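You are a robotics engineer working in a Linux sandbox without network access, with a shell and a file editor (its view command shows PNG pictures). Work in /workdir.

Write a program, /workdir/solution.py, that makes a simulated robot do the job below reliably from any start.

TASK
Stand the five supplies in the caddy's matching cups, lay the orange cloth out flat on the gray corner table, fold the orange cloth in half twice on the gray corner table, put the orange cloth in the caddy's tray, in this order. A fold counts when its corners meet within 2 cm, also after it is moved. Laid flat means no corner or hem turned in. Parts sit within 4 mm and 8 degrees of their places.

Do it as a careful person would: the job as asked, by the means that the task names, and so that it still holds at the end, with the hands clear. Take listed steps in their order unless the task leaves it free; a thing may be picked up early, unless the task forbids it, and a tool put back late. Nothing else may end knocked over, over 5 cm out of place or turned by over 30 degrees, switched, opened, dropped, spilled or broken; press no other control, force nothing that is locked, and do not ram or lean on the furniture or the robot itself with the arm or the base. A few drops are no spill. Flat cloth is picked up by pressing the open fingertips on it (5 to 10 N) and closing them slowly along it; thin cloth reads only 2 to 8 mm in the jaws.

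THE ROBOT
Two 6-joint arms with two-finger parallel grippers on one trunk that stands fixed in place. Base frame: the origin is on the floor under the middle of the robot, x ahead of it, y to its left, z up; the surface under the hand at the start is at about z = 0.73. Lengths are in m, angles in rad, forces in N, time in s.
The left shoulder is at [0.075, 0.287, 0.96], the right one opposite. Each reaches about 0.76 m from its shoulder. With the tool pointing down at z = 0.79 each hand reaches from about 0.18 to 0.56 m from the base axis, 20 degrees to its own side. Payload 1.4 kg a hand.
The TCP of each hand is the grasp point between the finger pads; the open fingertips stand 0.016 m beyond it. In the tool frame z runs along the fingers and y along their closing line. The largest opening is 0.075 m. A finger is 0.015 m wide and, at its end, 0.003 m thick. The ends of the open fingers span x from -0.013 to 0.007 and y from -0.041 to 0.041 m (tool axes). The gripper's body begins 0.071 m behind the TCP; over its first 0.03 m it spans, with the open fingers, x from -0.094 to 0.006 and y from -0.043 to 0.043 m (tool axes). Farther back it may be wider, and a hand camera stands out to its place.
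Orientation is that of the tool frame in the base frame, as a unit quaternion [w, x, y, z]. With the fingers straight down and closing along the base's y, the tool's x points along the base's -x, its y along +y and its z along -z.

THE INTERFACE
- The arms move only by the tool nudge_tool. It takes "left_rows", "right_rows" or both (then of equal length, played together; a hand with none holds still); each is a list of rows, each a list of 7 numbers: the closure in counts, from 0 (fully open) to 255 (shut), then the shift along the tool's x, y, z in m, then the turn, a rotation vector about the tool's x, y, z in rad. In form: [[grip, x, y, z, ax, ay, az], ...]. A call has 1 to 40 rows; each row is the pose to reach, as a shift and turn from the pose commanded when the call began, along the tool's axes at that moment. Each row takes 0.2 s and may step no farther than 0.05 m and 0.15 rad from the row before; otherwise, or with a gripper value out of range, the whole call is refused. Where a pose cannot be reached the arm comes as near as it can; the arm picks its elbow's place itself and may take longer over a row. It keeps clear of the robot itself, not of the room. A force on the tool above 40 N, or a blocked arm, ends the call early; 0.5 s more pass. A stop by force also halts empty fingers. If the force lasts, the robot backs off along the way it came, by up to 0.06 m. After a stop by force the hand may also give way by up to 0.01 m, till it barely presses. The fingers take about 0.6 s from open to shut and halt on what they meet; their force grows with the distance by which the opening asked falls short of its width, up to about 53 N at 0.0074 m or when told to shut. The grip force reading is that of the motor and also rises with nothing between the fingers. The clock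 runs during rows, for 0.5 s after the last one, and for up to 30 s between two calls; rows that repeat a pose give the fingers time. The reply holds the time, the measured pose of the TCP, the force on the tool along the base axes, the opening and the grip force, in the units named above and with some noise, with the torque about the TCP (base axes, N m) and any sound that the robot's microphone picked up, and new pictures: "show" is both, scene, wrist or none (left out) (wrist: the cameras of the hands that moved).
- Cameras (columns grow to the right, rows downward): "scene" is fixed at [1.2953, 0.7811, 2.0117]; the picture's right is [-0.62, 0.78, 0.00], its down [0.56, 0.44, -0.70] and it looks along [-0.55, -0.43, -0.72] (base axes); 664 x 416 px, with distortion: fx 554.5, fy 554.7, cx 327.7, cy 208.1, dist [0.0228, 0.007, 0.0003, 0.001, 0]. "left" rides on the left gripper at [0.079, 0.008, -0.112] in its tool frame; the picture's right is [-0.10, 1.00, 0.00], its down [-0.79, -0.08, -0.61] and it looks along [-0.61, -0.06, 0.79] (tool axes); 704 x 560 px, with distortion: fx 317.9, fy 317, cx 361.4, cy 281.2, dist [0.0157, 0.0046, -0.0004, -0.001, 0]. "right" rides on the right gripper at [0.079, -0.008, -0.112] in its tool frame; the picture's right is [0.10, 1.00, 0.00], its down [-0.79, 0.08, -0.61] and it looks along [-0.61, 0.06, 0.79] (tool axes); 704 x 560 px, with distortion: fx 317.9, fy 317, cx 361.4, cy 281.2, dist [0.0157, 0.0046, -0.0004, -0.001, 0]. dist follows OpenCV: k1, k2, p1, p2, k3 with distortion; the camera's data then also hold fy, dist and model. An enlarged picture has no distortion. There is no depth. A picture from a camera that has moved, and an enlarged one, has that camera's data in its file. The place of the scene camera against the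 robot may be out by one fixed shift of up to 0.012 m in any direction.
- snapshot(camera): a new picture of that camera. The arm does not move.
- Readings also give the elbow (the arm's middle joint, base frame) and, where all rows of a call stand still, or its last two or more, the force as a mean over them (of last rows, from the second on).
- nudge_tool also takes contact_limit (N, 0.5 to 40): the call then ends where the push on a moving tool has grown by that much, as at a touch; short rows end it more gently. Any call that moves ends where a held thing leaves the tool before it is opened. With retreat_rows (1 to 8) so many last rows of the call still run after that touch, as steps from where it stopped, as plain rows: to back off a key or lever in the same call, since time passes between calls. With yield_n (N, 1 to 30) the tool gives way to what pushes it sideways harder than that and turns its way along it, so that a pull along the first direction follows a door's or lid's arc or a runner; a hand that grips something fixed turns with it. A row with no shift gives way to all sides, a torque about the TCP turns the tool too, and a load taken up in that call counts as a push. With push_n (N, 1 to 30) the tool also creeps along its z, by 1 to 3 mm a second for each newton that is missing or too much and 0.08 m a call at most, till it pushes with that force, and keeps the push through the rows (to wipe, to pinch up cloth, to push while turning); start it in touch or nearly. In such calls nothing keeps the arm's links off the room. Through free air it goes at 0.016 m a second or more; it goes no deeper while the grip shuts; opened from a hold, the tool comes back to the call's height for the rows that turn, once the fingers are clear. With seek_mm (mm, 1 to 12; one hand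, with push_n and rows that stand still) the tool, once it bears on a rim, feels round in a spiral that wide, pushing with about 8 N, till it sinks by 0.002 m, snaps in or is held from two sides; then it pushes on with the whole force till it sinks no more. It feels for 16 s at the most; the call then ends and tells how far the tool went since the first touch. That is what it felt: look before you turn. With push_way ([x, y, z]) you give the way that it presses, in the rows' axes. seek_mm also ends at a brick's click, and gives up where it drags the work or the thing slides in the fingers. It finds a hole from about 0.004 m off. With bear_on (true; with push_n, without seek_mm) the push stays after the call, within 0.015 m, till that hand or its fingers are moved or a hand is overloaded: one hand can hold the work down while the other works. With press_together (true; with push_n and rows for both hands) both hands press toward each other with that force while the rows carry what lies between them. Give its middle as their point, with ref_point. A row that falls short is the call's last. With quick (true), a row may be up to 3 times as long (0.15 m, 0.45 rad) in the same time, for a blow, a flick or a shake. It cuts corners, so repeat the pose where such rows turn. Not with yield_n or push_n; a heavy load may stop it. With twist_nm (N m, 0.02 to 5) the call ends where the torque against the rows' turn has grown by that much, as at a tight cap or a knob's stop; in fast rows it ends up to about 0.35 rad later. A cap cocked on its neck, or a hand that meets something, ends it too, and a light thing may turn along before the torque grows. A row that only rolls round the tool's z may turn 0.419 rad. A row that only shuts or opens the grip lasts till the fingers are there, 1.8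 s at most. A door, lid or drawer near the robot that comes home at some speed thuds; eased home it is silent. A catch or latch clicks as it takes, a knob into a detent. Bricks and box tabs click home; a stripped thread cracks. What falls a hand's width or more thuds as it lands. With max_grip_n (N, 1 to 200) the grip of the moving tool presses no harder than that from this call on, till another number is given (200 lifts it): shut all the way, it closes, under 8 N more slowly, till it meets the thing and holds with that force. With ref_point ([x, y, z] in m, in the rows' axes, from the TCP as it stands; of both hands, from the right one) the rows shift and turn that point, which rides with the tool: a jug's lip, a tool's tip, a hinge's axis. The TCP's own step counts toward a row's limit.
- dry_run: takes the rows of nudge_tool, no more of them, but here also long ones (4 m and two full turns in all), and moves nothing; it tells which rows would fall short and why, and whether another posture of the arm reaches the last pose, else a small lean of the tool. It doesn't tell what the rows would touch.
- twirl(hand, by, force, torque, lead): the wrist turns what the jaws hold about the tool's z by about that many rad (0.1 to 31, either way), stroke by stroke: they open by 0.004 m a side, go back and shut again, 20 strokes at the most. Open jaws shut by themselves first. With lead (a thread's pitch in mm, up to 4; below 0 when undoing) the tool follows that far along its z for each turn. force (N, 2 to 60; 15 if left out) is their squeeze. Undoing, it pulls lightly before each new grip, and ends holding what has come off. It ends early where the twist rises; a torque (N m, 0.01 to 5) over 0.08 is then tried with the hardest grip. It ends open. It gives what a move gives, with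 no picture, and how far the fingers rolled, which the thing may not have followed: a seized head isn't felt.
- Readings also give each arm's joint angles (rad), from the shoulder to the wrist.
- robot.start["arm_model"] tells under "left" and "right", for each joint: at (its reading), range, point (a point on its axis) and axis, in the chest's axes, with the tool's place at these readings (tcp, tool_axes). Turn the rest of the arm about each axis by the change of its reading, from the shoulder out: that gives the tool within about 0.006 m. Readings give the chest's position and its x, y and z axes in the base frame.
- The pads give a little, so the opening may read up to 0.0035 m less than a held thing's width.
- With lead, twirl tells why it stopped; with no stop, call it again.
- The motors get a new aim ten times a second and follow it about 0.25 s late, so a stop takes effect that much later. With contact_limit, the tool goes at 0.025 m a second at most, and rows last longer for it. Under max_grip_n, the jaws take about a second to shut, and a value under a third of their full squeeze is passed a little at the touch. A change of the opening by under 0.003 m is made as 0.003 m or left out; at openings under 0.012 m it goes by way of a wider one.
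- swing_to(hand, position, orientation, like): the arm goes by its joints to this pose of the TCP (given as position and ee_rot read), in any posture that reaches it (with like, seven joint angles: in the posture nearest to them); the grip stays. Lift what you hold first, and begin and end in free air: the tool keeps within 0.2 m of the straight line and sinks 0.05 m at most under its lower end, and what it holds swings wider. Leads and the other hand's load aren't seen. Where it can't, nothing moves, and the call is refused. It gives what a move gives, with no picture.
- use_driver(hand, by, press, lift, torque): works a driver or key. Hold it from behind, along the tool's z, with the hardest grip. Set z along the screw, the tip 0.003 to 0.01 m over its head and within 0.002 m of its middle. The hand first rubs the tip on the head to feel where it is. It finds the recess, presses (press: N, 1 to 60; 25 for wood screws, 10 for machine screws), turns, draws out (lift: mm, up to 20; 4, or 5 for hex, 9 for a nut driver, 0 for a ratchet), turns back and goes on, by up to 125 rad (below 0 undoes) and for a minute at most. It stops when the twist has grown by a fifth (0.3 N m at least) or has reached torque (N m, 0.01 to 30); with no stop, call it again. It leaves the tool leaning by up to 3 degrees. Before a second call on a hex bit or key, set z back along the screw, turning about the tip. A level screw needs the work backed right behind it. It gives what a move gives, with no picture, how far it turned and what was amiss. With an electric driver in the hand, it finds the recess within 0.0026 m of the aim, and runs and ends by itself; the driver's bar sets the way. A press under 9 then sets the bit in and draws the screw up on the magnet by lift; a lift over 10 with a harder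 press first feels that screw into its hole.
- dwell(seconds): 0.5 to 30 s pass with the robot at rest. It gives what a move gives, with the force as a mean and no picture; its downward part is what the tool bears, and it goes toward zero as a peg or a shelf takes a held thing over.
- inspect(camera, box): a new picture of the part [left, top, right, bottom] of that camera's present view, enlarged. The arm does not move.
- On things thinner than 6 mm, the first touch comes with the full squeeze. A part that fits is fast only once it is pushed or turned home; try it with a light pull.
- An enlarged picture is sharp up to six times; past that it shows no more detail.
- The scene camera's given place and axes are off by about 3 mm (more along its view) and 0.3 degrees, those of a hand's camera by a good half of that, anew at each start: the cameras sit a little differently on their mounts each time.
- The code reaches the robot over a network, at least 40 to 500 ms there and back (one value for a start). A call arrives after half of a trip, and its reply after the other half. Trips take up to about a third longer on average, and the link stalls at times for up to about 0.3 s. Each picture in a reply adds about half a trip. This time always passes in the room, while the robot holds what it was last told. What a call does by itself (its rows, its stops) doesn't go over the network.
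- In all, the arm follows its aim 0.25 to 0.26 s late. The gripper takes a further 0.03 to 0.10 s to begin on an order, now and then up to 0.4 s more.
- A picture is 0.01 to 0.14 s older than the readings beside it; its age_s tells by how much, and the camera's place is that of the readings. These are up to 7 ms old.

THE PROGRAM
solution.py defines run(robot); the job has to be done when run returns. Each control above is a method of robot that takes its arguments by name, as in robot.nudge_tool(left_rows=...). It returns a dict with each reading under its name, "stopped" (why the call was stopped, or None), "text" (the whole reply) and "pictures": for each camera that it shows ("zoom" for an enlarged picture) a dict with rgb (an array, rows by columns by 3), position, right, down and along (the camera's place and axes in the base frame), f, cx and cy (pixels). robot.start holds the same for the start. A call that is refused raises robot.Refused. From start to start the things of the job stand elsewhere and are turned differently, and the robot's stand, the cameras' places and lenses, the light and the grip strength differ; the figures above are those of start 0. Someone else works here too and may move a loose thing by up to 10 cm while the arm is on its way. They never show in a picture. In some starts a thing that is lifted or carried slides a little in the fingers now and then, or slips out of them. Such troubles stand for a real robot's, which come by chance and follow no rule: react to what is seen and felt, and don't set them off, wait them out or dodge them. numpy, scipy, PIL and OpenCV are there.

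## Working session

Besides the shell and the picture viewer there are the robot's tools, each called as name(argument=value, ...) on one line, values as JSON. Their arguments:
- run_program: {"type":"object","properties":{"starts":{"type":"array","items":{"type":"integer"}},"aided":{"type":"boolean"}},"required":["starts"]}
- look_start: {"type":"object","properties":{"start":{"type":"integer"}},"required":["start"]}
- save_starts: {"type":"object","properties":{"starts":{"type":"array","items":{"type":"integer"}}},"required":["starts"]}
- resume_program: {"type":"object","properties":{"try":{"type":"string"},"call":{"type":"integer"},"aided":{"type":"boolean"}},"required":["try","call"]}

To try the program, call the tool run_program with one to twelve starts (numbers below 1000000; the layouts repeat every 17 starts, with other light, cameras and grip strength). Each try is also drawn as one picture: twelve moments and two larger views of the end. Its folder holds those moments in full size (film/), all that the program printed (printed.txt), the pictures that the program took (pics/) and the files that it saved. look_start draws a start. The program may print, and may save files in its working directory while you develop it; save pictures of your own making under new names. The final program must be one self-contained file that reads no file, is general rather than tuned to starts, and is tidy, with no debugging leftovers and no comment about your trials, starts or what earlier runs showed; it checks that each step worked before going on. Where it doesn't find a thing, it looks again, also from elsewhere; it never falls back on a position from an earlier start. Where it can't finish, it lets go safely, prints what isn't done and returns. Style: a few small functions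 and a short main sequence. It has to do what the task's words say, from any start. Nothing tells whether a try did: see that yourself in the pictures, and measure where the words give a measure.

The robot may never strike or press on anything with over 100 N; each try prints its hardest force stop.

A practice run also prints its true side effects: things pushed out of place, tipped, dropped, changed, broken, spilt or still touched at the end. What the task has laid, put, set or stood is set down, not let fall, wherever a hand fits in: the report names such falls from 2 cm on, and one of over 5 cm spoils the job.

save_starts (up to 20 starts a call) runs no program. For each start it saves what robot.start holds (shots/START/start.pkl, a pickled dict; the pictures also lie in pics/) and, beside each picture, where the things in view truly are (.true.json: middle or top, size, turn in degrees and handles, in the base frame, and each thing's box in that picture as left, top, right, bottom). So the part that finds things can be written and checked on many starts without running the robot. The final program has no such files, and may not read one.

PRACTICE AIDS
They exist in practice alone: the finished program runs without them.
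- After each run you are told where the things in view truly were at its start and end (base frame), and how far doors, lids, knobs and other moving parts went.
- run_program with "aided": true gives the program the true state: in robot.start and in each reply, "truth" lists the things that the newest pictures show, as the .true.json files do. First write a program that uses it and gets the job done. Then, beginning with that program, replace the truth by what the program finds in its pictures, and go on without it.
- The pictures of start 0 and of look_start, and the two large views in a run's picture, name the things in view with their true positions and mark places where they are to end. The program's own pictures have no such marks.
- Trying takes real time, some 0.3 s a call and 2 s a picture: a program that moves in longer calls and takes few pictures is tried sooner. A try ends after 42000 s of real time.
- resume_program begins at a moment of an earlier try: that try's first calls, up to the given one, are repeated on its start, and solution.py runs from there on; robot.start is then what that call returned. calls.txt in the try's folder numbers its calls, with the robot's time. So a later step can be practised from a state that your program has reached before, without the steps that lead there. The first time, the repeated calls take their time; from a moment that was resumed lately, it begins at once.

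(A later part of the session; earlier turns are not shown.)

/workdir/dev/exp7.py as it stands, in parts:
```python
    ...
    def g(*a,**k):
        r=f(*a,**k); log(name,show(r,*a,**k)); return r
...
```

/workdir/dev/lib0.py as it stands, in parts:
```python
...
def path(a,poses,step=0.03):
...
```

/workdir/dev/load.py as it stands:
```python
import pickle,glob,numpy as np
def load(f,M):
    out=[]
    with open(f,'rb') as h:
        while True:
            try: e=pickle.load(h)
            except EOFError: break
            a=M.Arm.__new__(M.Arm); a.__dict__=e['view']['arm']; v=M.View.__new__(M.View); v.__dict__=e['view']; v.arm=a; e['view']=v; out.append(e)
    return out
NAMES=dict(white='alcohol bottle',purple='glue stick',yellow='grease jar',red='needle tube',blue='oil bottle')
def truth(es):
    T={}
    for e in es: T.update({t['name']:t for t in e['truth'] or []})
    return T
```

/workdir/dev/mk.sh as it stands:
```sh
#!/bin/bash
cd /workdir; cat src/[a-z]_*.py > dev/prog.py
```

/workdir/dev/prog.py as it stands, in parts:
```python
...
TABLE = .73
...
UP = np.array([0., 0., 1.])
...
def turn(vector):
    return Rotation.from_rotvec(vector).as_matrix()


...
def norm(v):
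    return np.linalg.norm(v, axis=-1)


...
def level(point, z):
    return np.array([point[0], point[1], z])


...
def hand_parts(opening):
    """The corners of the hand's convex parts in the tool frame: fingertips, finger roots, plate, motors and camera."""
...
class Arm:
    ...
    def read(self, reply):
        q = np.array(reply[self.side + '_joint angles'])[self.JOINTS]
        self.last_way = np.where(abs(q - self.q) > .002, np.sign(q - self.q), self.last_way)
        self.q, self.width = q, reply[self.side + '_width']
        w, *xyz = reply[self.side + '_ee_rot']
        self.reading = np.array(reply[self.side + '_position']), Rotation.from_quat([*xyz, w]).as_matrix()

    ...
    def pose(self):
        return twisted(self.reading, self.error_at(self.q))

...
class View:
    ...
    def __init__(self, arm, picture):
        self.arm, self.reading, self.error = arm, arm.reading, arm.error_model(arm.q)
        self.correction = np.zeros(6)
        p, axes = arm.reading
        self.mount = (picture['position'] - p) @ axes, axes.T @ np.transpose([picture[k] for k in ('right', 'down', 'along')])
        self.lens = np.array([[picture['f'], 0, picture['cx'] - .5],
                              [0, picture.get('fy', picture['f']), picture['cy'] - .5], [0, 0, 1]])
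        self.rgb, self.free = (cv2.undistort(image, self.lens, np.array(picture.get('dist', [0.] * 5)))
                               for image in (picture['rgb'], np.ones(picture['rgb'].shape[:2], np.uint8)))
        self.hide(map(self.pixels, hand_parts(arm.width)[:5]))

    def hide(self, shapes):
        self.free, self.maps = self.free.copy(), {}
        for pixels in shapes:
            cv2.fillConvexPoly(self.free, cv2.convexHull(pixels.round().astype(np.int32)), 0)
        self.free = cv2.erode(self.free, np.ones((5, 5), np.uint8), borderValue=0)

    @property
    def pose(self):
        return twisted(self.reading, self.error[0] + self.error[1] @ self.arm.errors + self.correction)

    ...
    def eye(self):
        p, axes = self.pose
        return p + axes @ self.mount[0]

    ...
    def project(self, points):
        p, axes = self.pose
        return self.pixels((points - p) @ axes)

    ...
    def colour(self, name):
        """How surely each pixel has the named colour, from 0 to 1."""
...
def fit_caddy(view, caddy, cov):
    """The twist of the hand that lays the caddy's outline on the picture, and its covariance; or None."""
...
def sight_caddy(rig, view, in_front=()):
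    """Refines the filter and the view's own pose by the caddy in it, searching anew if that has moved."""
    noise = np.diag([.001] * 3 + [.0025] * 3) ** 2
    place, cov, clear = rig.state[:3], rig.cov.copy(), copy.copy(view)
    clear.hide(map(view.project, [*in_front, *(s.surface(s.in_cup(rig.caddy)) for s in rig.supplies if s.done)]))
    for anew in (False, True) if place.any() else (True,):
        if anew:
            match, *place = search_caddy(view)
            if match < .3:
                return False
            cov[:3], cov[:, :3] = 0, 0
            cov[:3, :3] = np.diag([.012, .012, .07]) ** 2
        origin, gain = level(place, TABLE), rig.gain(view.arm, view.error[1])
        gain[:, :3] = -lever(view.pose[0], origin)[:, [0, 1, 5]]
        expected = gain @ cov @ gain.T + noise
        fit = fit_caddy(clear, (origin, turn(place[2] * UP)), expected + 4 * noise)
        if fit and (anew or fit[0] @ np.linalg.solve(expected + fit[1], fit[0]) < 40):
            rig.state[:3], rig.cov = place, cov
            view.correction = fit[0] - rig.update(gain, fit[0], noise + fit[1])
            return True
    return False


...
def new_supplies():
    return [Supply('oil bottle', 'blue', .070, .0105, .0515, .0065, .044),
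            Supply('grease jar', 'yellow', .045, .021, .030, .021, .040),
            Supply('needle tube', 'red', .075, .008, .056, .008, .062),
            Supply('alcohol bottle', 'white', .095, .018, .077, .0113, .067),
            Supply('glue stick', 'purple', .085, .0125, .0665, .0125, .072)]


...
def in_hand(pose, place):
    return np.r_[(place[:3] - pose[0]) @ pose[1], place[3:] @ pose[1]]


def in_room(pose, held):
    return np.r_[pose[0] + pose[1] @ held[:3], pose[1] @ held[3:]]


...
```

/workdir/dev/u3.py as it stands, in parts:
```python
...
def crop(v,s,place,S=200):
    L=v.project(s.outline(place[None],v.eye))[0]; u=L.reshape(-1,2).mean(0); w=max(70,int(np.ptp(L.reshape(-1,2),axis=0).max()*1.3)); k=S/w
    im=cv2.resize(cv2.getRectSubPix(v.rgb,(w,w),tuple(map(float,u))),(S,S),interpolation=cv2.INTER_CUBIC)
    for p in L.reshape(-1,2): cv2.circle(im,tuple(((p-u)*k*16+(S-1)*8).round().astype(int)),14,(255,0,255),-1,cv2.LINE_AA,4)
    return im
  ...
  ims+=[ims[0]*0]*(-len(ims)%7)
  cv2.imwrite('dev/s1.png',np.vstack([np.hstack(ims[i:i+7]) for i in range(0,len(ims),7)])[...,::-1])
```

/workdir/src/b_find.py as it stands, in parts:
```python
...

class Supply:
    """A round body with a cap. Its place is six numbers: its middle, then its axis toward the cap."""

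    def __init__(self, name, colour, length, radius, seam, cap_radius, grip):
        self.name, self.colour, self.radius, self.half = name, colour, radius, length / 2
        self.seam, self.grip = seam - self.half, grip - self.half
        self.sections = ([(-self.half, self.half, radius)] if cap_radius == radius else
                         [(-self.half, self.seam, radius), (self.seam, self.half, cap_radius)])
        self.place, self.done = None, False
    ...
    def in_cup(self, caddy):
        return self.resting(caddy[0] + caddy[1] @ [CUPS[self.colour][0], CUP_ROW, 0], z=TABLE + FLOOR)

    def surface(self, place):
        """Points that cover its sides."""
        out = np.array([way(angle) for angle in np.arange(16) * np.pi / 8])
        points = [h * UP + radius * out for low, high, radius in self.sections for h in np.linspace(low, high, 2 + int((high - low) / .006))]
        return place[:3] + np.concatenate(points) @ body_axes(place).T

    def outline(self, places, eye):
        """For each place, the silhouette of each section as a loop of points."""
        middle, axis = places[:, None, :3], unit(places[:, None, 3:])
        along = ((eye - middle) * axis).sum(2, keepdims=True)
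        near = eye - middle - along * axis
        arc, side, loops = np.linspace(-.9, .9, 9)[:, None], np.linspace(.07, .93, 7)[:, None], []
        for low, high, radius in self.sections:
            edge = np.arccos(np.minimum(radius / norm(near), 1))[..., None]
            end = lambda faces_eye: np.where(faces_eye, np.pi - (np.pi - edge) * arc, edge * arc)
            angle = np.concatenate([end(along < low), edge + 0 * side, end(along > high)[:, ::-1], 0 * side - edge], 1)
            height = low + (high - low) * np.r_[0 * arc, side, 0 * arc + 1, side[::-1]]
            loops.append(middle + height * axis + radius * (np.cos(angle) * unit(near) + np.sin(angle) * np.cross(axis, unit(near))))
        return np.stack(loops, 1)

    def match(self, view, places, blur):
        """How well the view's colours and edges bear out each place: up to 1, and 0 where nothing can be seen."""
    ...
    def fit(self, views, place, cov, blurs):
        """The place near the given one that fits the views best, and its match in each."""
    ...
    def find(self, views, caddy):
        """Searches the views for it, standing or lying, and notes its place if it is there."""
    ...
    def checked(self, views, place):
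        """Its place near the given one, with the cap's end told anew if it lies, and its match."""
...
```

```bash
cd /workdir; head -60 runs/014_start0/log.txt | cut -c1-230
```

```text
49 survey [('blue', [415.8, -347.9, 781.4], np.float64(1.0)), ('yellow', [281.0, -433.6, 761.0], np.float64(1.0)), ('red', [351.3, -388.1, 774.3], np.float64(1.0)), ('white', [414.2, -537.1, 753.3], np.float64(-0.03)), ('purple', 
65 take ('blue', [1.3, 0.0, 9.9], 0.0199)
69 regard blue held[0.8, -0.0, 13.8] -8.1 d[-0.5, -0.0, 3.9] corr[-0.3, -0.2, -0.4] m0.53 w0.0199 err[-1.6, 0.6, -2.8] tilt 13/5
76 regard blue held[3.0, -1.0, 10.1] -8.2 d[2.2, -1.0, -3.7] corr[0.0, 0.0, 0.0] m0.49 w0.0199 err[-0.8, -2.6, 2.4] tilt 0/8
81 enter 0 0 n 3 [-0.3, -0.6, -22.5] [-1.0, -0.8, -11.3] [-1.0, -0.8, -11.3] IN
85 regard blue held[3.0, -1.0, 10.1] -8.2 d[0.0, 0.0, 0.0] corr[0.0, 0.0, 0.0] m0.44 w0.0199 err[-0.0, -2.9, 0.9] tilt 1/9
85 seated True
85 put ('blue', 'cup', True)
104 take ('yellow', [3.3, 0.0, 15.8], 0.0409)
111 regard yellow held[0.6, -0.1, 16.8] 8.9 d[-2.7, -0.1, 1.0] corr[0.0, -0.3, -0.6] m0.72 w0.0409 err[1.6, 3.2, -1.8] tilt 1/1
114 regard yellow held[0.3, 0.2, 17.0] 10.7 d[-0.3, 0.3, 0.2] corr[0.0, 0.2, -0.8] m0.66 w0.0409 err[2.0, 2.6, -2.5] tilt 1/1
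122 enter 0 0 n 6 [-3.2, -0.2, -26.7] [-3.4, -0.4, -12.2] [-3.4, -0.4, -12.2] IN
124 regard yellow held[-5.7, 0.5, 23.2] 5.6 d[-6.0, 0.3, 6.2] corr[-0.0, 0.6, -0.7] m0.65 w0.0407 err[8.3, 6.6, -7.6] tilt 5/1
124 seated False
126 regard yellow held[4.4, 0.1, 12.6] 12.3 d[4.1, -0.1, -4.4] corr[0.5, 0.5, -0.4] m0.71 w0.0407 err[-2.3, -1.5, 2.3] tilt 2/1
135 enter 0 1 n 6 [-0.9, -0.2, -25.0] [-3.0, -1.5, -18.8] [-2.7, -2.6, -18.1] RIM
136 regard yellow held[0.8, 0.3, 16.5] 9.2 d[-3.5, 0.1, 3.9] corr[0.4, -0.2, 0.4] m0.69 w0.0407 err[0.8, 0.9, -1.1] tilt 4/3
160 seek ["right joints allow a turn about the tool's z of: [2.269, -1.745]", 'the right tool went since the first touch: [0.0001, -0.0008, -0.0007]']
160 enter 1 2 n 2 [-3.3, 0.4, -27.9] [-3.0, 0.3, 2.4] [-3.0, 0.3, 2.4] IN
161 regard yellow held[-5.0, 0.9, 21.8] 7.9 d[-5.9, 0.6, 5.3] corr[-0.1, 1.3, 0.6] m0.69 w0.0407 err[6.6, 4.7, -6.7] tilt 4/1
161 seated False
163 regard yellow held[2.6, 0.5, 13.2] 13.1 d[1.8, 0.2, -3.3] corr[0.1, -0.1, -0.6] m0.69 w0.0407 err[-0.3, -1.7, -0.3] tilt 4/2
187 seek ["right joints allow a turn about the tool's z of: [2.269, -1.745]", 'the right tool went since the first touch: [0.001, 0.0002, -0.0009]']
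187 enter 1 3 n 2 [2.2, 2.6, -20.5] [-1.4, 3.8, 1.1] [-1.4, 3.8, 1.1] IN
188 regard yellow held[-3.3, 1.8, 18.5] 11.7 d[-5.9, 1.3, 5.3] corr[-0.9, 1.3, -0.1] m0.61 w0.0407 err[4.6, 4.3, -5.6] tilt 4/0
188 seated False
190 regard yellow held[-2.8, 1.3, 18.1] 10.8 d[-5.4, 0.9, 4.9] corr[-0.4, -0.0, -0.6] m0.58 w0.0407 err[4.0, 4.6, -3.7] tilt 2/4
213 seek ["right joints allow a turn about the tool's z of: [2.269, -1.92]", 'the right tool went since the first touch: [0.0009, -0.0011, -0.0023]']
213 enter 1 4 n 2 [2.8, 2.1, -23.1] [-6.8, 0.0, -12.2] [-6.8, 0.0, -12.2] IN
217 regard yellow held[3.7, 3.4, 9.6] 15.8 d[6.5, 2.0, -8.4] corr[1.6, -0.0, 3.0] m0.56 w0.0407 err[-1.2, 3.0, -2.6] tilt 9/9
217 seated False
220 regard yellow held[1.4, 1.7, 9.5] 13.7 d[4.2, 0.3, -8.6] corr[0.1, -0.1, -0.5] m0.57 w0.0409 err[1.8, 0.7, -4.1] tilt 3/12
243 seek ["right joints allow a turn about the tool's z of: [2.269, -1.745]", 'the right tool went since the first touch: [0.0009, 0.001, -0.0002]']
243 enter 1 5 n 2 [-0.4, -0.5, -28.4] [-9.6, -3.6, -11.7] [-9.6, -3.6, -11.7] IN
246 regard yellow held[-4.0, 2.2, 6.9] 39.8 d[-5.3, 0.6, -2.7] corr[0.0, 0.0, 0.0] m0.55 w0.0407 err[-20.0, -6.0, -3.0] tilt 24/40
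246 seated False
255 put ('yellow', 'cup', False)
266 take ('yellow', [-0.9, 0.0, 19.4], 0.0378)
268 regard yellow held[-10.0, -0.4, 48.3] 47.1 d[-9.1, -0.4, 28.9] corr[0.0, 0.1, 0.4] m0.72 w0.0 err[1.0, 1.8, 9.4] tilt 49/90
268 put ('yellow', 'cup', False)
282 survey [('yellow', [358.9, -127.0, 755.8], np.float64(0.02)), ('red', [384.8, -439.1, 749.3], np.float64(0.36)), ('white', [414.2, -537.1, 753.3], np.float64(-0.03)), ('purple', [356.6, -465.0, 782.0], np.float64(1.0)), 1791]
297 take ('purple', [-1.1, 0.0, 28.3], 0.0239)
302 regard purple held[-1.1, 0.0, 28.3] -0.1 d[0.0, 0.0, 0.0] corr[-0.1, 0.8, -0.3] m0.11 w0.0239 err[-2.0, 0.6, -1.7] tilt 5/5
305 regard purple held[-1.1, 0.0, 28.3] -0.1 d[0.0, 0.0, 0.0] corr[0.2, -0.1, 0.3] m0.16 w0.0239 err[-2.5, 0.8, -1.4] tilt 1/0
307 enter 0 0 n 0 [0.6, -0.7, -25.5] [1.5, -0.3, -5.7] [1.5, -0.3, -5.7] IN
309 regard purple held[-9.5, 0.4, 21.1] -17.3 d[-8.4, 0.4, -7.2] corr[-0.0, -0.4, -0.2] m0.48 w0.0239 err[5.6, 2.7, 5.0] tilt 17/1
309 seated False
312 regard purple held[-1.1, 0.0, 28.3] -0.1 d[0.0, 0.0, 0.0] corr[0.6, -0.3, -0.2] m0.20 w0.0239 err[-2.7, 1.3, -1.5] tilt 1/1
316 enter 0 1 n 1 [-0.3, 0.8, -27.4] [-10.1, -3.2, -22.5] [-8.5, -2.2, -15.9] RIM
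318 regard purple held[-8.5, 0.4, 19.6] -17.8 d[-7.4, 0.4, -8.7] corr[-0.2, 0.1, 0.1] m0.48 w0.0237 err[4.2, 2.7, 7.1] tilt 17/2
338 seek ["right joints allow a turn about the tool's z of: [1.92, -2.094]", 'the right tool went since the first touch: [-0.0009, -0.0017, 0.0003]']
338 enter 1 2 n 1 [-0.6, 0.4, -23.8] [-2.0, 1.8, -22.6] [-2.0, 1.8, -22.6] RIM
339 regard purple held[-11.4, 0.4, 15.4] -26.0 d[-2.9, 0.0, -4.1] corr[0.4, 1.4, 0.5] m0.50 w0.0237 err[9.3, 4.3, 8.3] tilt 10/16
361 seek ["right joints allow a turn about the tool's z of: [1.92, -2.094]", 'the right tool went since the first touch: [-0.0023, -0.0011, 0.0]']
361 enter 1 3 n 2 [5.3, 3.3, -12.5] [7.5, 2.0, -10.8] [7.5, 2.0, -10.8] IN
365 regard purple held[-10.9, 0.5, 15.3] -26.3 d[0.5, 0.2, -0.1] corr[0.2, -0.8, 2.7] m0.54 w0.0239 err[8.1, 3.0, 8.8] tilt 7/15
365 seated False
367 regard purple held[-10.7, 0.8, 15.7] -26.5 d[0.7, 0.5, 0.3] corr[0.2, -0.7, 2.2] m0.50 w0.0239 err[7.5, 3.1, 7.7] tilt 4/16
388 seek ['right hand out of reach, approached as far as the arm can: row 3 (row 3: joint 4 at its end (1 is at the shoulder); short by 0.0 m and 0.0 rad)', "right joints allow a turn about the tool's z of: [1.92, -2.094]", 'the r
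388 enter 1 4 n 2 [10.0, 4.8, -9.7] [11.5, 5.4, -10.9] [11.5, 5.4, -10.9] IN
```

View /workdir/runs/014_start0/film.png

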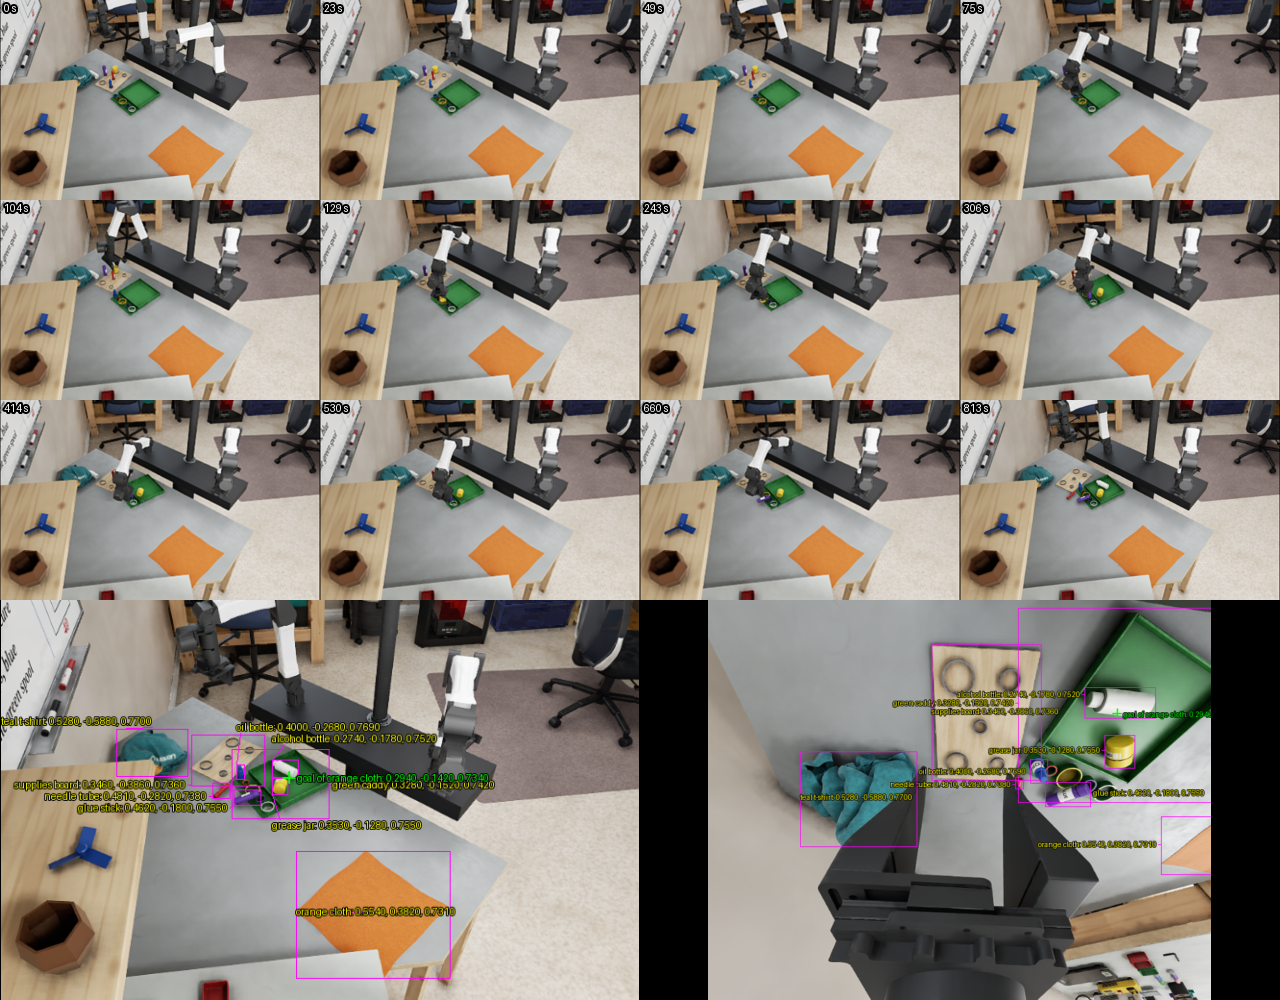

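```bash
cd /workdir
cat > dev/u6.py <<'E'
import sys,time; sys.path[:0]=['dev']
import prog as M; from prog import *; from load import *
es=load('runs/014_start0/views.pkl',M); ims=[]; last=None; n=0
for i,e in enumerate(es):
    v=e['view']; w=v.arm.width
    for s in new_supplies():
        if abs(w-2*s.radius+.001)<.0015 and v.arm.opening==0:
            n=n+1 if last==s.colour else 0; last=s.colour
            if n<3: ims.append(cv2.putText(np.ascontiguousarray(v.rgb[60:400,210:520]),f'{i}',(5,20),0,.7,(255,255,0),2))
print(len(es),len(ims)); ims=ims[:15]; ims+=[ims[0]*0]*(-len(ims)%5)
cv2.imwrite('dev/s1.png',np.vstack([np.hstack(ims[i:i+5]) for i in range(0,len(ims),5)])[...,::-1])
E
python3 dev/u6.py
```

```text
77 13
```

View /workdir/dev/s1.png

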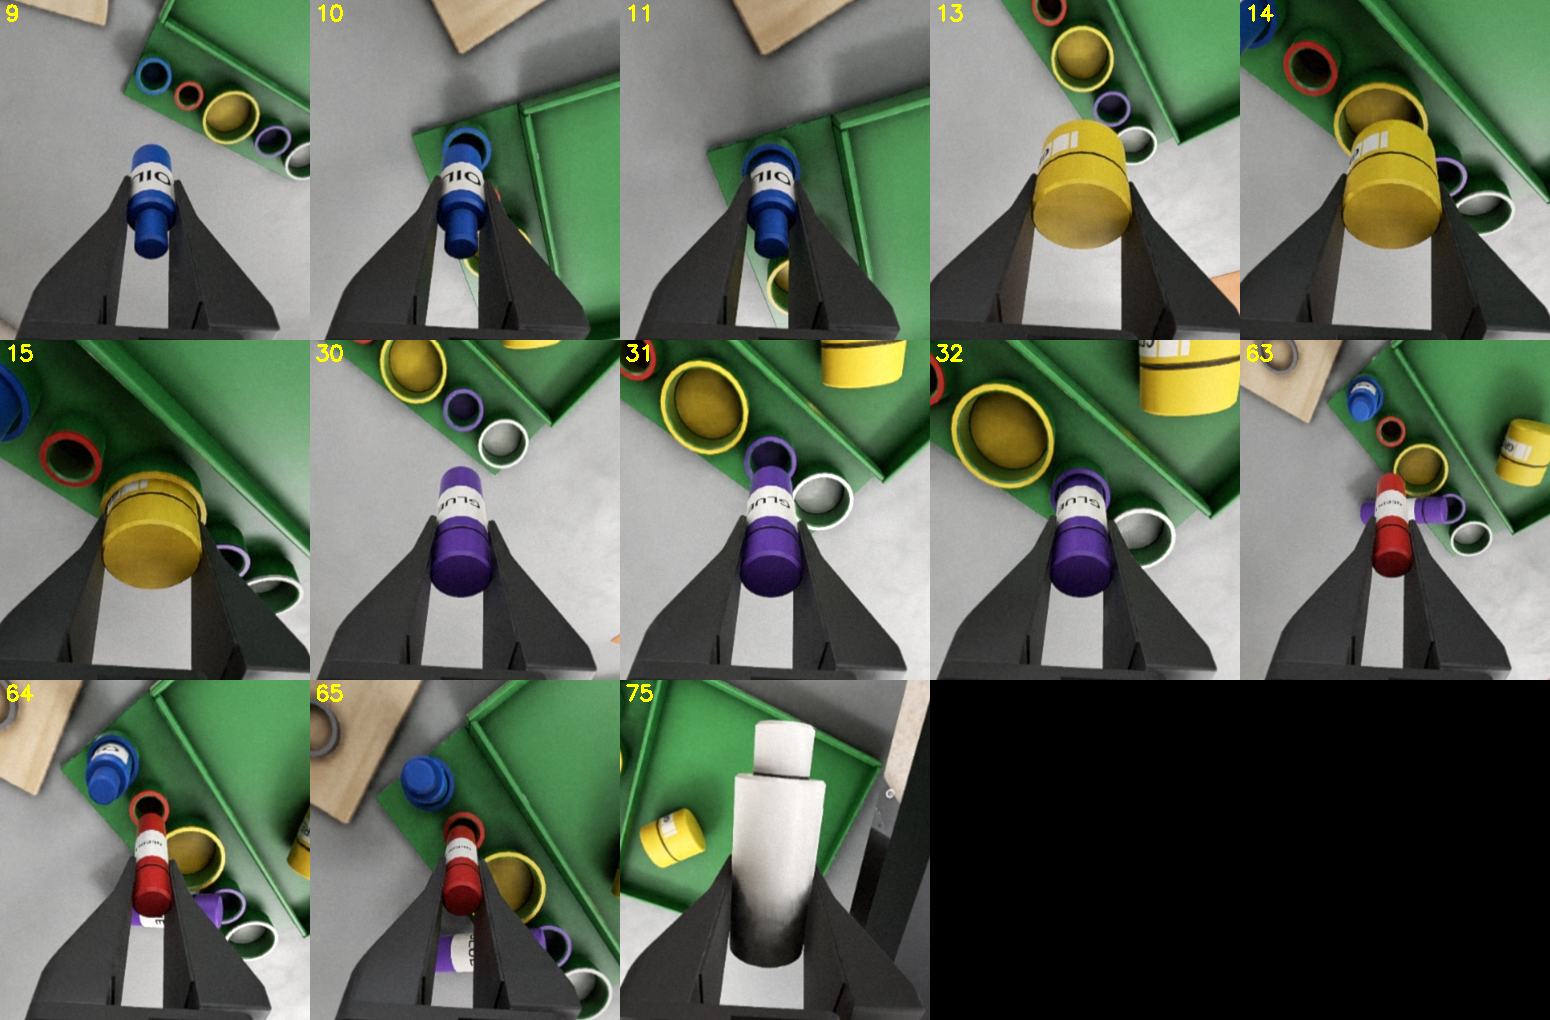

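```bash
cd /workdir; cat > dev/u7.py <<'E'
import sys,time; sys.path[:0]=['dev']
import prog as M; from prog import *; from load import *
es=load('runs/014_start0/views.pkl',M)
ims=[cv2.resize(es[i]['view'].rgb[y:y+150,305:420],None,fx=3,fy=3,interpolation=cv2.INTER_CUBIC) for i,y in((9,185),(13,170),(30,175),(63,175))]
cv2.imwrite('dev/s1.png',np.hstack(ims)[...,::-1])
for i in range(6,13): print(i,[ (t['name'][:3],t['centre'],t.get('tilt')) for t in es[i]['truth'] if t['name'][:3] in('oil','nee','gre')])
E
python3 dev/u7.py; sed -n 60,200p runs/014_start0/log.txt | grep -v "regard\|seek\|enter\|seated" | cut -c1-200
```

```text
6 [('gre', [0.383, -0.144, 0.742], 0), ('gre', [0.279, -0.436, 0.758], 0), ('nee', [0.349, -0.388, 0.773], 0), ('oil', [0.42, -0.341, 0.771], 0)]
7 [('gre', [0.383, -0.144, 0.742], 0), ('gre', [0.279, -0.436, 0.758], 0), ('nee', [0.349, -0.388, 0.773], 0), ('oil', [0.42, -0.341, 0.771], 0)]
8 [('gre', [0.383, -0.144, 0.742], 0), ('gre', [0.279, -0.436, 0.758], 0), ('nee', [0.349, -0.388, 0.773], 0), ('oil', [0.42, -0.341, 0.771], 0)]
9 [('gre', [0.383, -0.144, 0.742], 0), ('gre', [0.278, -0.436, 0.758], 0), ('nee', [0.349, -0.388, 0.773], 0), ('oil', [0.471, -0.248, 0.915], 5)]
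10 [('gre', [0.383, -0.144, 0.742], 0), ('gre', [0.278, -0.436, 0.758], 0), ('nee', [0.349, -0.388, 0.773], 0), ('oil', [0.476, -0.247, 0.808], 8)]
11 [('gre', [0.383, -0.144, 0.742], 0), ('gre', [0.278, -0.436, 0.758], 0), ('nee', [0.349, -0.388, 0.773], 0), ('oil', [0.474, -0.244, 0.772], 9)]
12 [('gre', [0.383, -0.144, 0.742], 0), ('gre', [0.278, -0.436, 0.758], 0), ('nee', [0.349, -0.388, 0.773], 0), ('oil', [0.472, -0.248, 0.769], 0)]
425 put ('purple', 'cup', False)
436 take ('purple', [-0.6, -0.0, 28.7], 0.0239)
564 put ('purple', 'cup', False)
575 take ('purple', [-1.0, 0.0, 27.9], 0.0239)
592 put ('purple', 'cup', True)
616 take ('red', False, 0.009)
627 survey [('yellow', [358.9, -127.0, 755.8], np.float64(0.02)), ('red', [354.3, -378.6, 773.1], np.float64(1.0)), ('white', [414.9, -532.8, 747.1], np.float64(-0.01)), 1791]
638 take ('red', [1.3, -0.0, 25.5], 0.0149)
761 put ('red', 'cup', True)
783 take ('white', [10.5, 0.0, 9.9], 0.034)
793 put ('white', 'lay', False)
803 take ('white', False, 0.0521)
```

View /workdir/dev/s1.png

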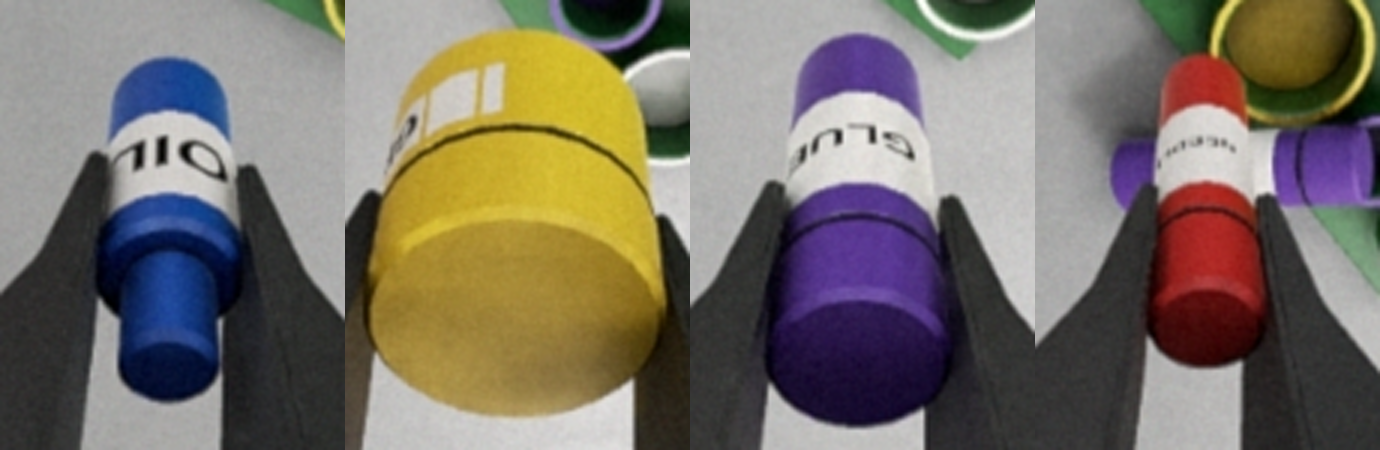

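```bash
cd /workdir; python3 - <<'E'
s=open('src/b_find.py').read()
s=s.replace('''            height = low + (high - low) * np.r_[0 * arc, side, 0 * arc + 1, side[::-1]]
''','''            low, high = (at + sign * BEVEL * np.minimum(1, abs(along - at) / norm(near)[..., None]) for at, sign in ((low, 1), (high, -1)))
            height = low + (high - low) * np.r_[0 * arc, side, 0 * arc + 1, side[::-1]]
''')
s=s.replace("class Supply:","BEVEL = .0013\n\n\nclass Supply:")
open('src/b_find.py','w').write(s)
s=open('src/a_base.py').read()
s=s.replace('''        self.rgb, self.free = (cv2.undistort''','''        self.rgb, self.whole = (cv2.undistort''')
s=s.replace('''        self.hide(map(self.pixels, hand_parts(arm.width)[:5]))

    def hide(self, shapes):
        self.free, self.maps = self.free.copy(), {}
        for pixels in shapes:
            cv2.fillConvexPoly(self.free, cv2.convexHull(pixels.round().astype(np.int32)), 0)
        self.free = cv2.erode(self.free, np.ones((5, 5), np.uint8), borderValue=0)
''','''        self.hand = [self.pixels(part) for part in hand_parts(arm.width)[:5]]
        self.free, self.maps = self.without(self.hand).free, {}

    def without(self, shapes):
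        """The same view with just these convex shapes masked out."""
        view, free = copy.copy(self), self.whole.copy()
        for pixels in shapes:
            cv2.fillConvexPoly(free, cv2.convexHull(pixels.round().astype(np.int32)), 0)
        view.free, view.maps = cv2.erode(free, np.ones((5, 5), np.uint8), borderValue=0), {}
        return view
''')
s=s.replace('''    place, cov, clear = rig.state[:3], rig.cov.copy(), copy.copy(view)
    clear.hide(map(view.project, [*in_front, *(s.surface(s.in_cup(rig.caddy)) for s in rig.supplies if s.done)]))
''','''    place, cov = rig.state[:3], rig.cov.copy()
    in_front = [*in_front, *(s.surface(s.in_cup(rig.caddy)) for s in rig.supplies if s.done)]
    clear = view.without(view.hand + [view.project(points) for points in in_front])
''')
open('src/a_base.py','w').write(s)
s=open('dev/load.py').read()
s=s.replace("out.append(e)","out.append(e)\n            if 'whole' not in v.__dict__: v.whole=np.uint8(v.rgb.max(2)>0); v.hand=[v.pixels(p) for p in M.hand_parts(a.width)[:5]]")
open('dev/load.py','w').write(s)
E
dev/mk.sh; cat > dev/u8.py <<'E'
import sys,time; sys.path[:0]=['dev']
import prog as M; from prog import *; from load import *; from u3 import crop
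np.set_printoptions(suppress=True,precision=1,linewidth=200)
es=load('runs/014_start0/views.pkl',M); S={s.colour:s for s in new_supplies()}; ims=[]
H=lambda x,z,d:np.array([x*1e-3,0,z*1e-3,-np.sin(np.radians(d)),0,-np.cos(np.radians(d))])
for i,c,h in (9,'blue',H(1.3,9.9,0)),(10,'blue',H(1.3,9.9,0)),(13,'yellow',H(3.3,15.8,9)),(14,'yellow',H(3.3,15.8,9)),(30,'purple',H(-1.1,28.3,0)),(31,'purple',H(-1.1,28.3,0)),(63,'red',H(1.3,25.5,0)):
    e=es[i]; v=e['view']; s=S[c]; T=truth([e]); k=T['green caddy']; C=(level(k['centre'],TABLE),turn(np.radians(k['yaw'])*UP))
    clear=v.without(v.hand+[v.project(s.surface(in_room(v.pose,h)))]); f=fit_caddy(clear,C,np.diag([.006]*3+[.015]*3)**2)
    if f: v.correction=f[0]
    tc=(T[s.name]['centre']-v.pose[0])@v.pose[1]; print(c,'caddy',bool(f),'true',tc*1e3,'tilt',T[s.name]['tilt'])
    for M.BEVEL in 0,.0013,.002:
        w=v.without([]); sp=np.kron(np.eye(2),v.pose[1])*[.003,.0015,.005,.07,.015,.07]
        p,(m,)=s.fit([w],in_room(v.pose,h),sp@sp.T,(8,6,4,4,3,2,2)); g=in_hand(v.pose,p)
        print('   ',M.BEVEL,g[:3]*1e3,'pitch %.1f tilt %.1f m %.2f'%(np.degrees(np.arctan2(-g[3],-g[5])),np.degrees(np.arccos(p[5])),m),'foot',(g[:3]-s.half*g[3:])*1e3)
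        if M.BEVEL==.0013: ims.append(crop(v,s,p,350))
ims+=[ims[0]*0]*(-len(ims)%4)
cv2.imwrite('dev/s1.png',np.vstack([np.hstack(ims[i:i+4]) for i in range(0,len(ims),4)])[...,::-1])
E
python3 dev/u8.py
```

```text
blue caddy True true [-0.9 -1.1 11.2] tilt 5
    0 [-2.   0.2 10.7] pitch -0.9 tilt 6.1 m 0.89 foot [-2.6  0.2 45.7]
    0.0013 [-2.6  0.2 10.7] pitch 1.1 tilt 4.1 m 0.92 foot [-1.9  0.2 45.7]
    0.002 [-0.8  0.1  8.1] pitch 0.4 tilt 4.9 m 0.91 foot [-0.6 -0.  43.1]
blue caddy False true [ 2.3 -1.7 12.4] tilt 8
    0 [-1.4 -0.5 10.2] pitch -0.5 tilt 7.4 m 0.76 foot [-1.7 -0.5 45.2]
    0.0013 [-1.8 -0.4  9.9] pitch 1.3 tilt 9.2 m 0.79 foot [-1.  -0.5 44.9]
    0.002 [-0.1 -0.6  7.5] pitch 0.7 tilt 8.6 m 0.77 foot [ 0.3 -0.7 42.5]
yellow caddy True true [ 3.8 -1.5 14.8] tilt 1
    0 [ 1.5 -0.4 16. ] pitch 6.1 tilt 2.2 m 1.09 foot [ 3.9 -0.2 38.4]
    0.0013 [ 2.  -0.4 14.1] pitch 9.2 tilt 1.0 m 1.06 foot [ 5.6 -0.4 36.3]
    0.002 [ 2.4 -0.5 13. ] pitch 10.3 tilt 2.1 m 1.05 foot [ 6.4 -0.5 35.2]
yellow caddy True true [ 2.8 -0.8 14. ] tilt 1
    0 [ 1.7 -0.2 15.7] pitch 6.6 tilt 3.6 m 1.02 foot [ 4.3 -0.  38.1]
    0.0013 [ 2.1 -0.3 14. ] pitch 9.6 tilt 1.1 m 1.07 foot [ 5.8 -0.3 36.2]
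    0.002 [ 2.4 -0.3 13.2] pitch 10.8 tilt 1.3 m 1.08 foot [ 6.6 -0.4 35.3]
purple caddy True true [-2.8 -1.3 26.7] tilt 5
    0 [-3.2  0.  26.3] pitch -0.8 tilt 6.1 m 0.90 foot [-3.8 -0.  68.8]
    0.0013 [-3.8  0.1 26.4] pitch 0.7 tilt 4.6 m 0.89 foot [-3.3 -0.  68.9]
    0.002 [-3.5  0.1 25.6] pitch 1.1 tilt 4.2 m 0.89 foot [-2.7 -0.1 68.1]
purple caddy True true [-3.3 -1.7 27. ] tilt 0
    0 [-2.8  0.  26.6] pitch -0.5 tilt 1.4 m 0.90 foot [-3.2  0.1 69.1]
    0.0013 [-2.4 -0.1 25.3] pitch 0.3 tilt 0.5 m 0.89 foot [-2.2 -0.1 67.8]
    0.002 [-2.8 -0.1 25.4] pitch 1.2 tilt 0.4 m 0.88 foot [-1.9 -0.2 67.9]
red caddy True true [ 0.4 -1.3 26. ] tilt 1
    0 [-0.  -0.1 24.7] pitch -1.3 tilt 1.5 m 1.04 foot [-0.9 -0.3 62.2]
    0.0013 [ 0.2 -0.1 23.8] pitch -0.3 tilt 1.0 m 1.04 foot [ 0.  -0.4 61.3]
    0.002 [ 0.  -0.1 23.7] pitch 0.5 tilt 1.3 m 1.03 foot [ 0.4 -0.4 61.2]
```

View /workdir/dev/s1.png

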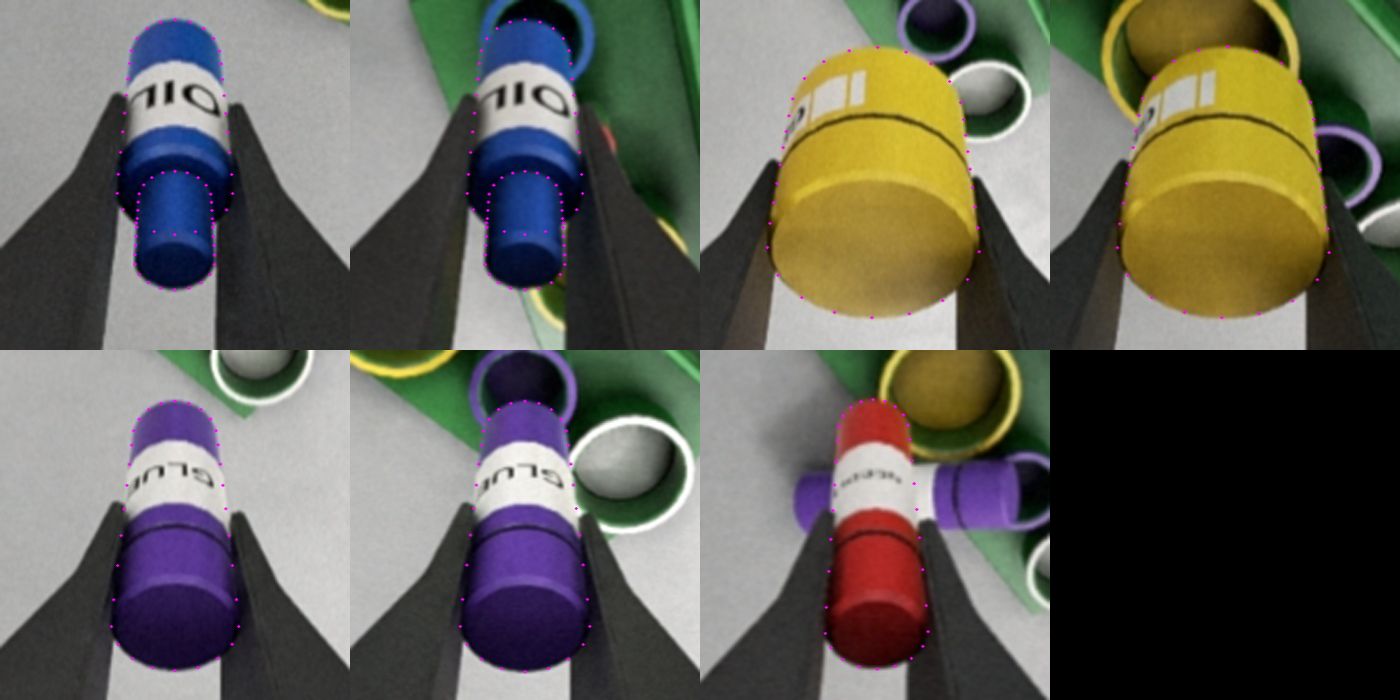

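```bash
cd /workdir; sed -i 's/^BEVEL = .0013/BEVEL = .001/' src/b_find.py; dev/mk.sh; cat > dev/u9.py <<'E'
import sys,time; sys.path[:0]=['dev']
import prog as M; from prog import *; from load import *; from u3 import crop
np.set_printoptions(suppress=True,precision=3,linewidth=200)
es=load('runs/014_start0/views.pkl',M); S={s.colour:s for s in new_supplies()}
print([(i,e['view'].arm.width) for i,e in enumerate(es) if i>22 and (i<31 or i>57)])
ims=[]
for i in 27,28,59,76: ims.append(cv2.resize(es[i]['view'].rgb,None,fx=.55,fy=.55,interpolation=cv2.INTER_AREA))
c=es[28]['caddy']; s=S['red']; vs=[es[i]['view'] for i in(27,28)]; s.find(vs,(level(c,TABLE),turn(c[2]*UP))); print(s.place,[s.match(v,s.place[None],1.5) for v in vs])
row=[crop(v,s,s.place,387) for v in vs]; v=es[59]['view']; p,m=s.checked([v],s.place); print(p,m); row.append(crop(v,s,p,387))
s=S['white']; v=es[76]['view']; row.append(cv2.cvtColor(cv2.resize(np.uint8(v.colour('white')*255),(387,387)),cv2.COLOR_GRAY2RGB))
cv2.imwrite('dev/s1.png',np.vstack([np.hstack(ims),np.hstack(row)])[...,::-1])
E
python3 dev/u9.py
```

```text
[(23, 0.0409), (24, 0.0407), (25, 0.0578), (26, 0.0), (27, 0.0), (28, 0.0), (29, 0.0412), (30, 0.0239), (58, 0.0239), (59, 0.0321), (60, 0.0004), (61, 0.0004), (62, 0.0315), (63, 0.0149), (64, 0.0149), (65, 0.0149), (66, 0.0149), (67, 0.0149), (68, 0.0149), (69, 0.0149), (70, 0.0151), (71, 0.0151), (72, 0.0151), (73, 0.0149), (74, 0.0519), (75, 0.034), (76, 0.0521)]
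[ 0.385 -0.439  0.749 -0.447  0.824  0.347] [array([1.3]), array([0.])]
[ 0.378 -0.424  0.744 -0.458  0.808  0.371] [0.627]
```

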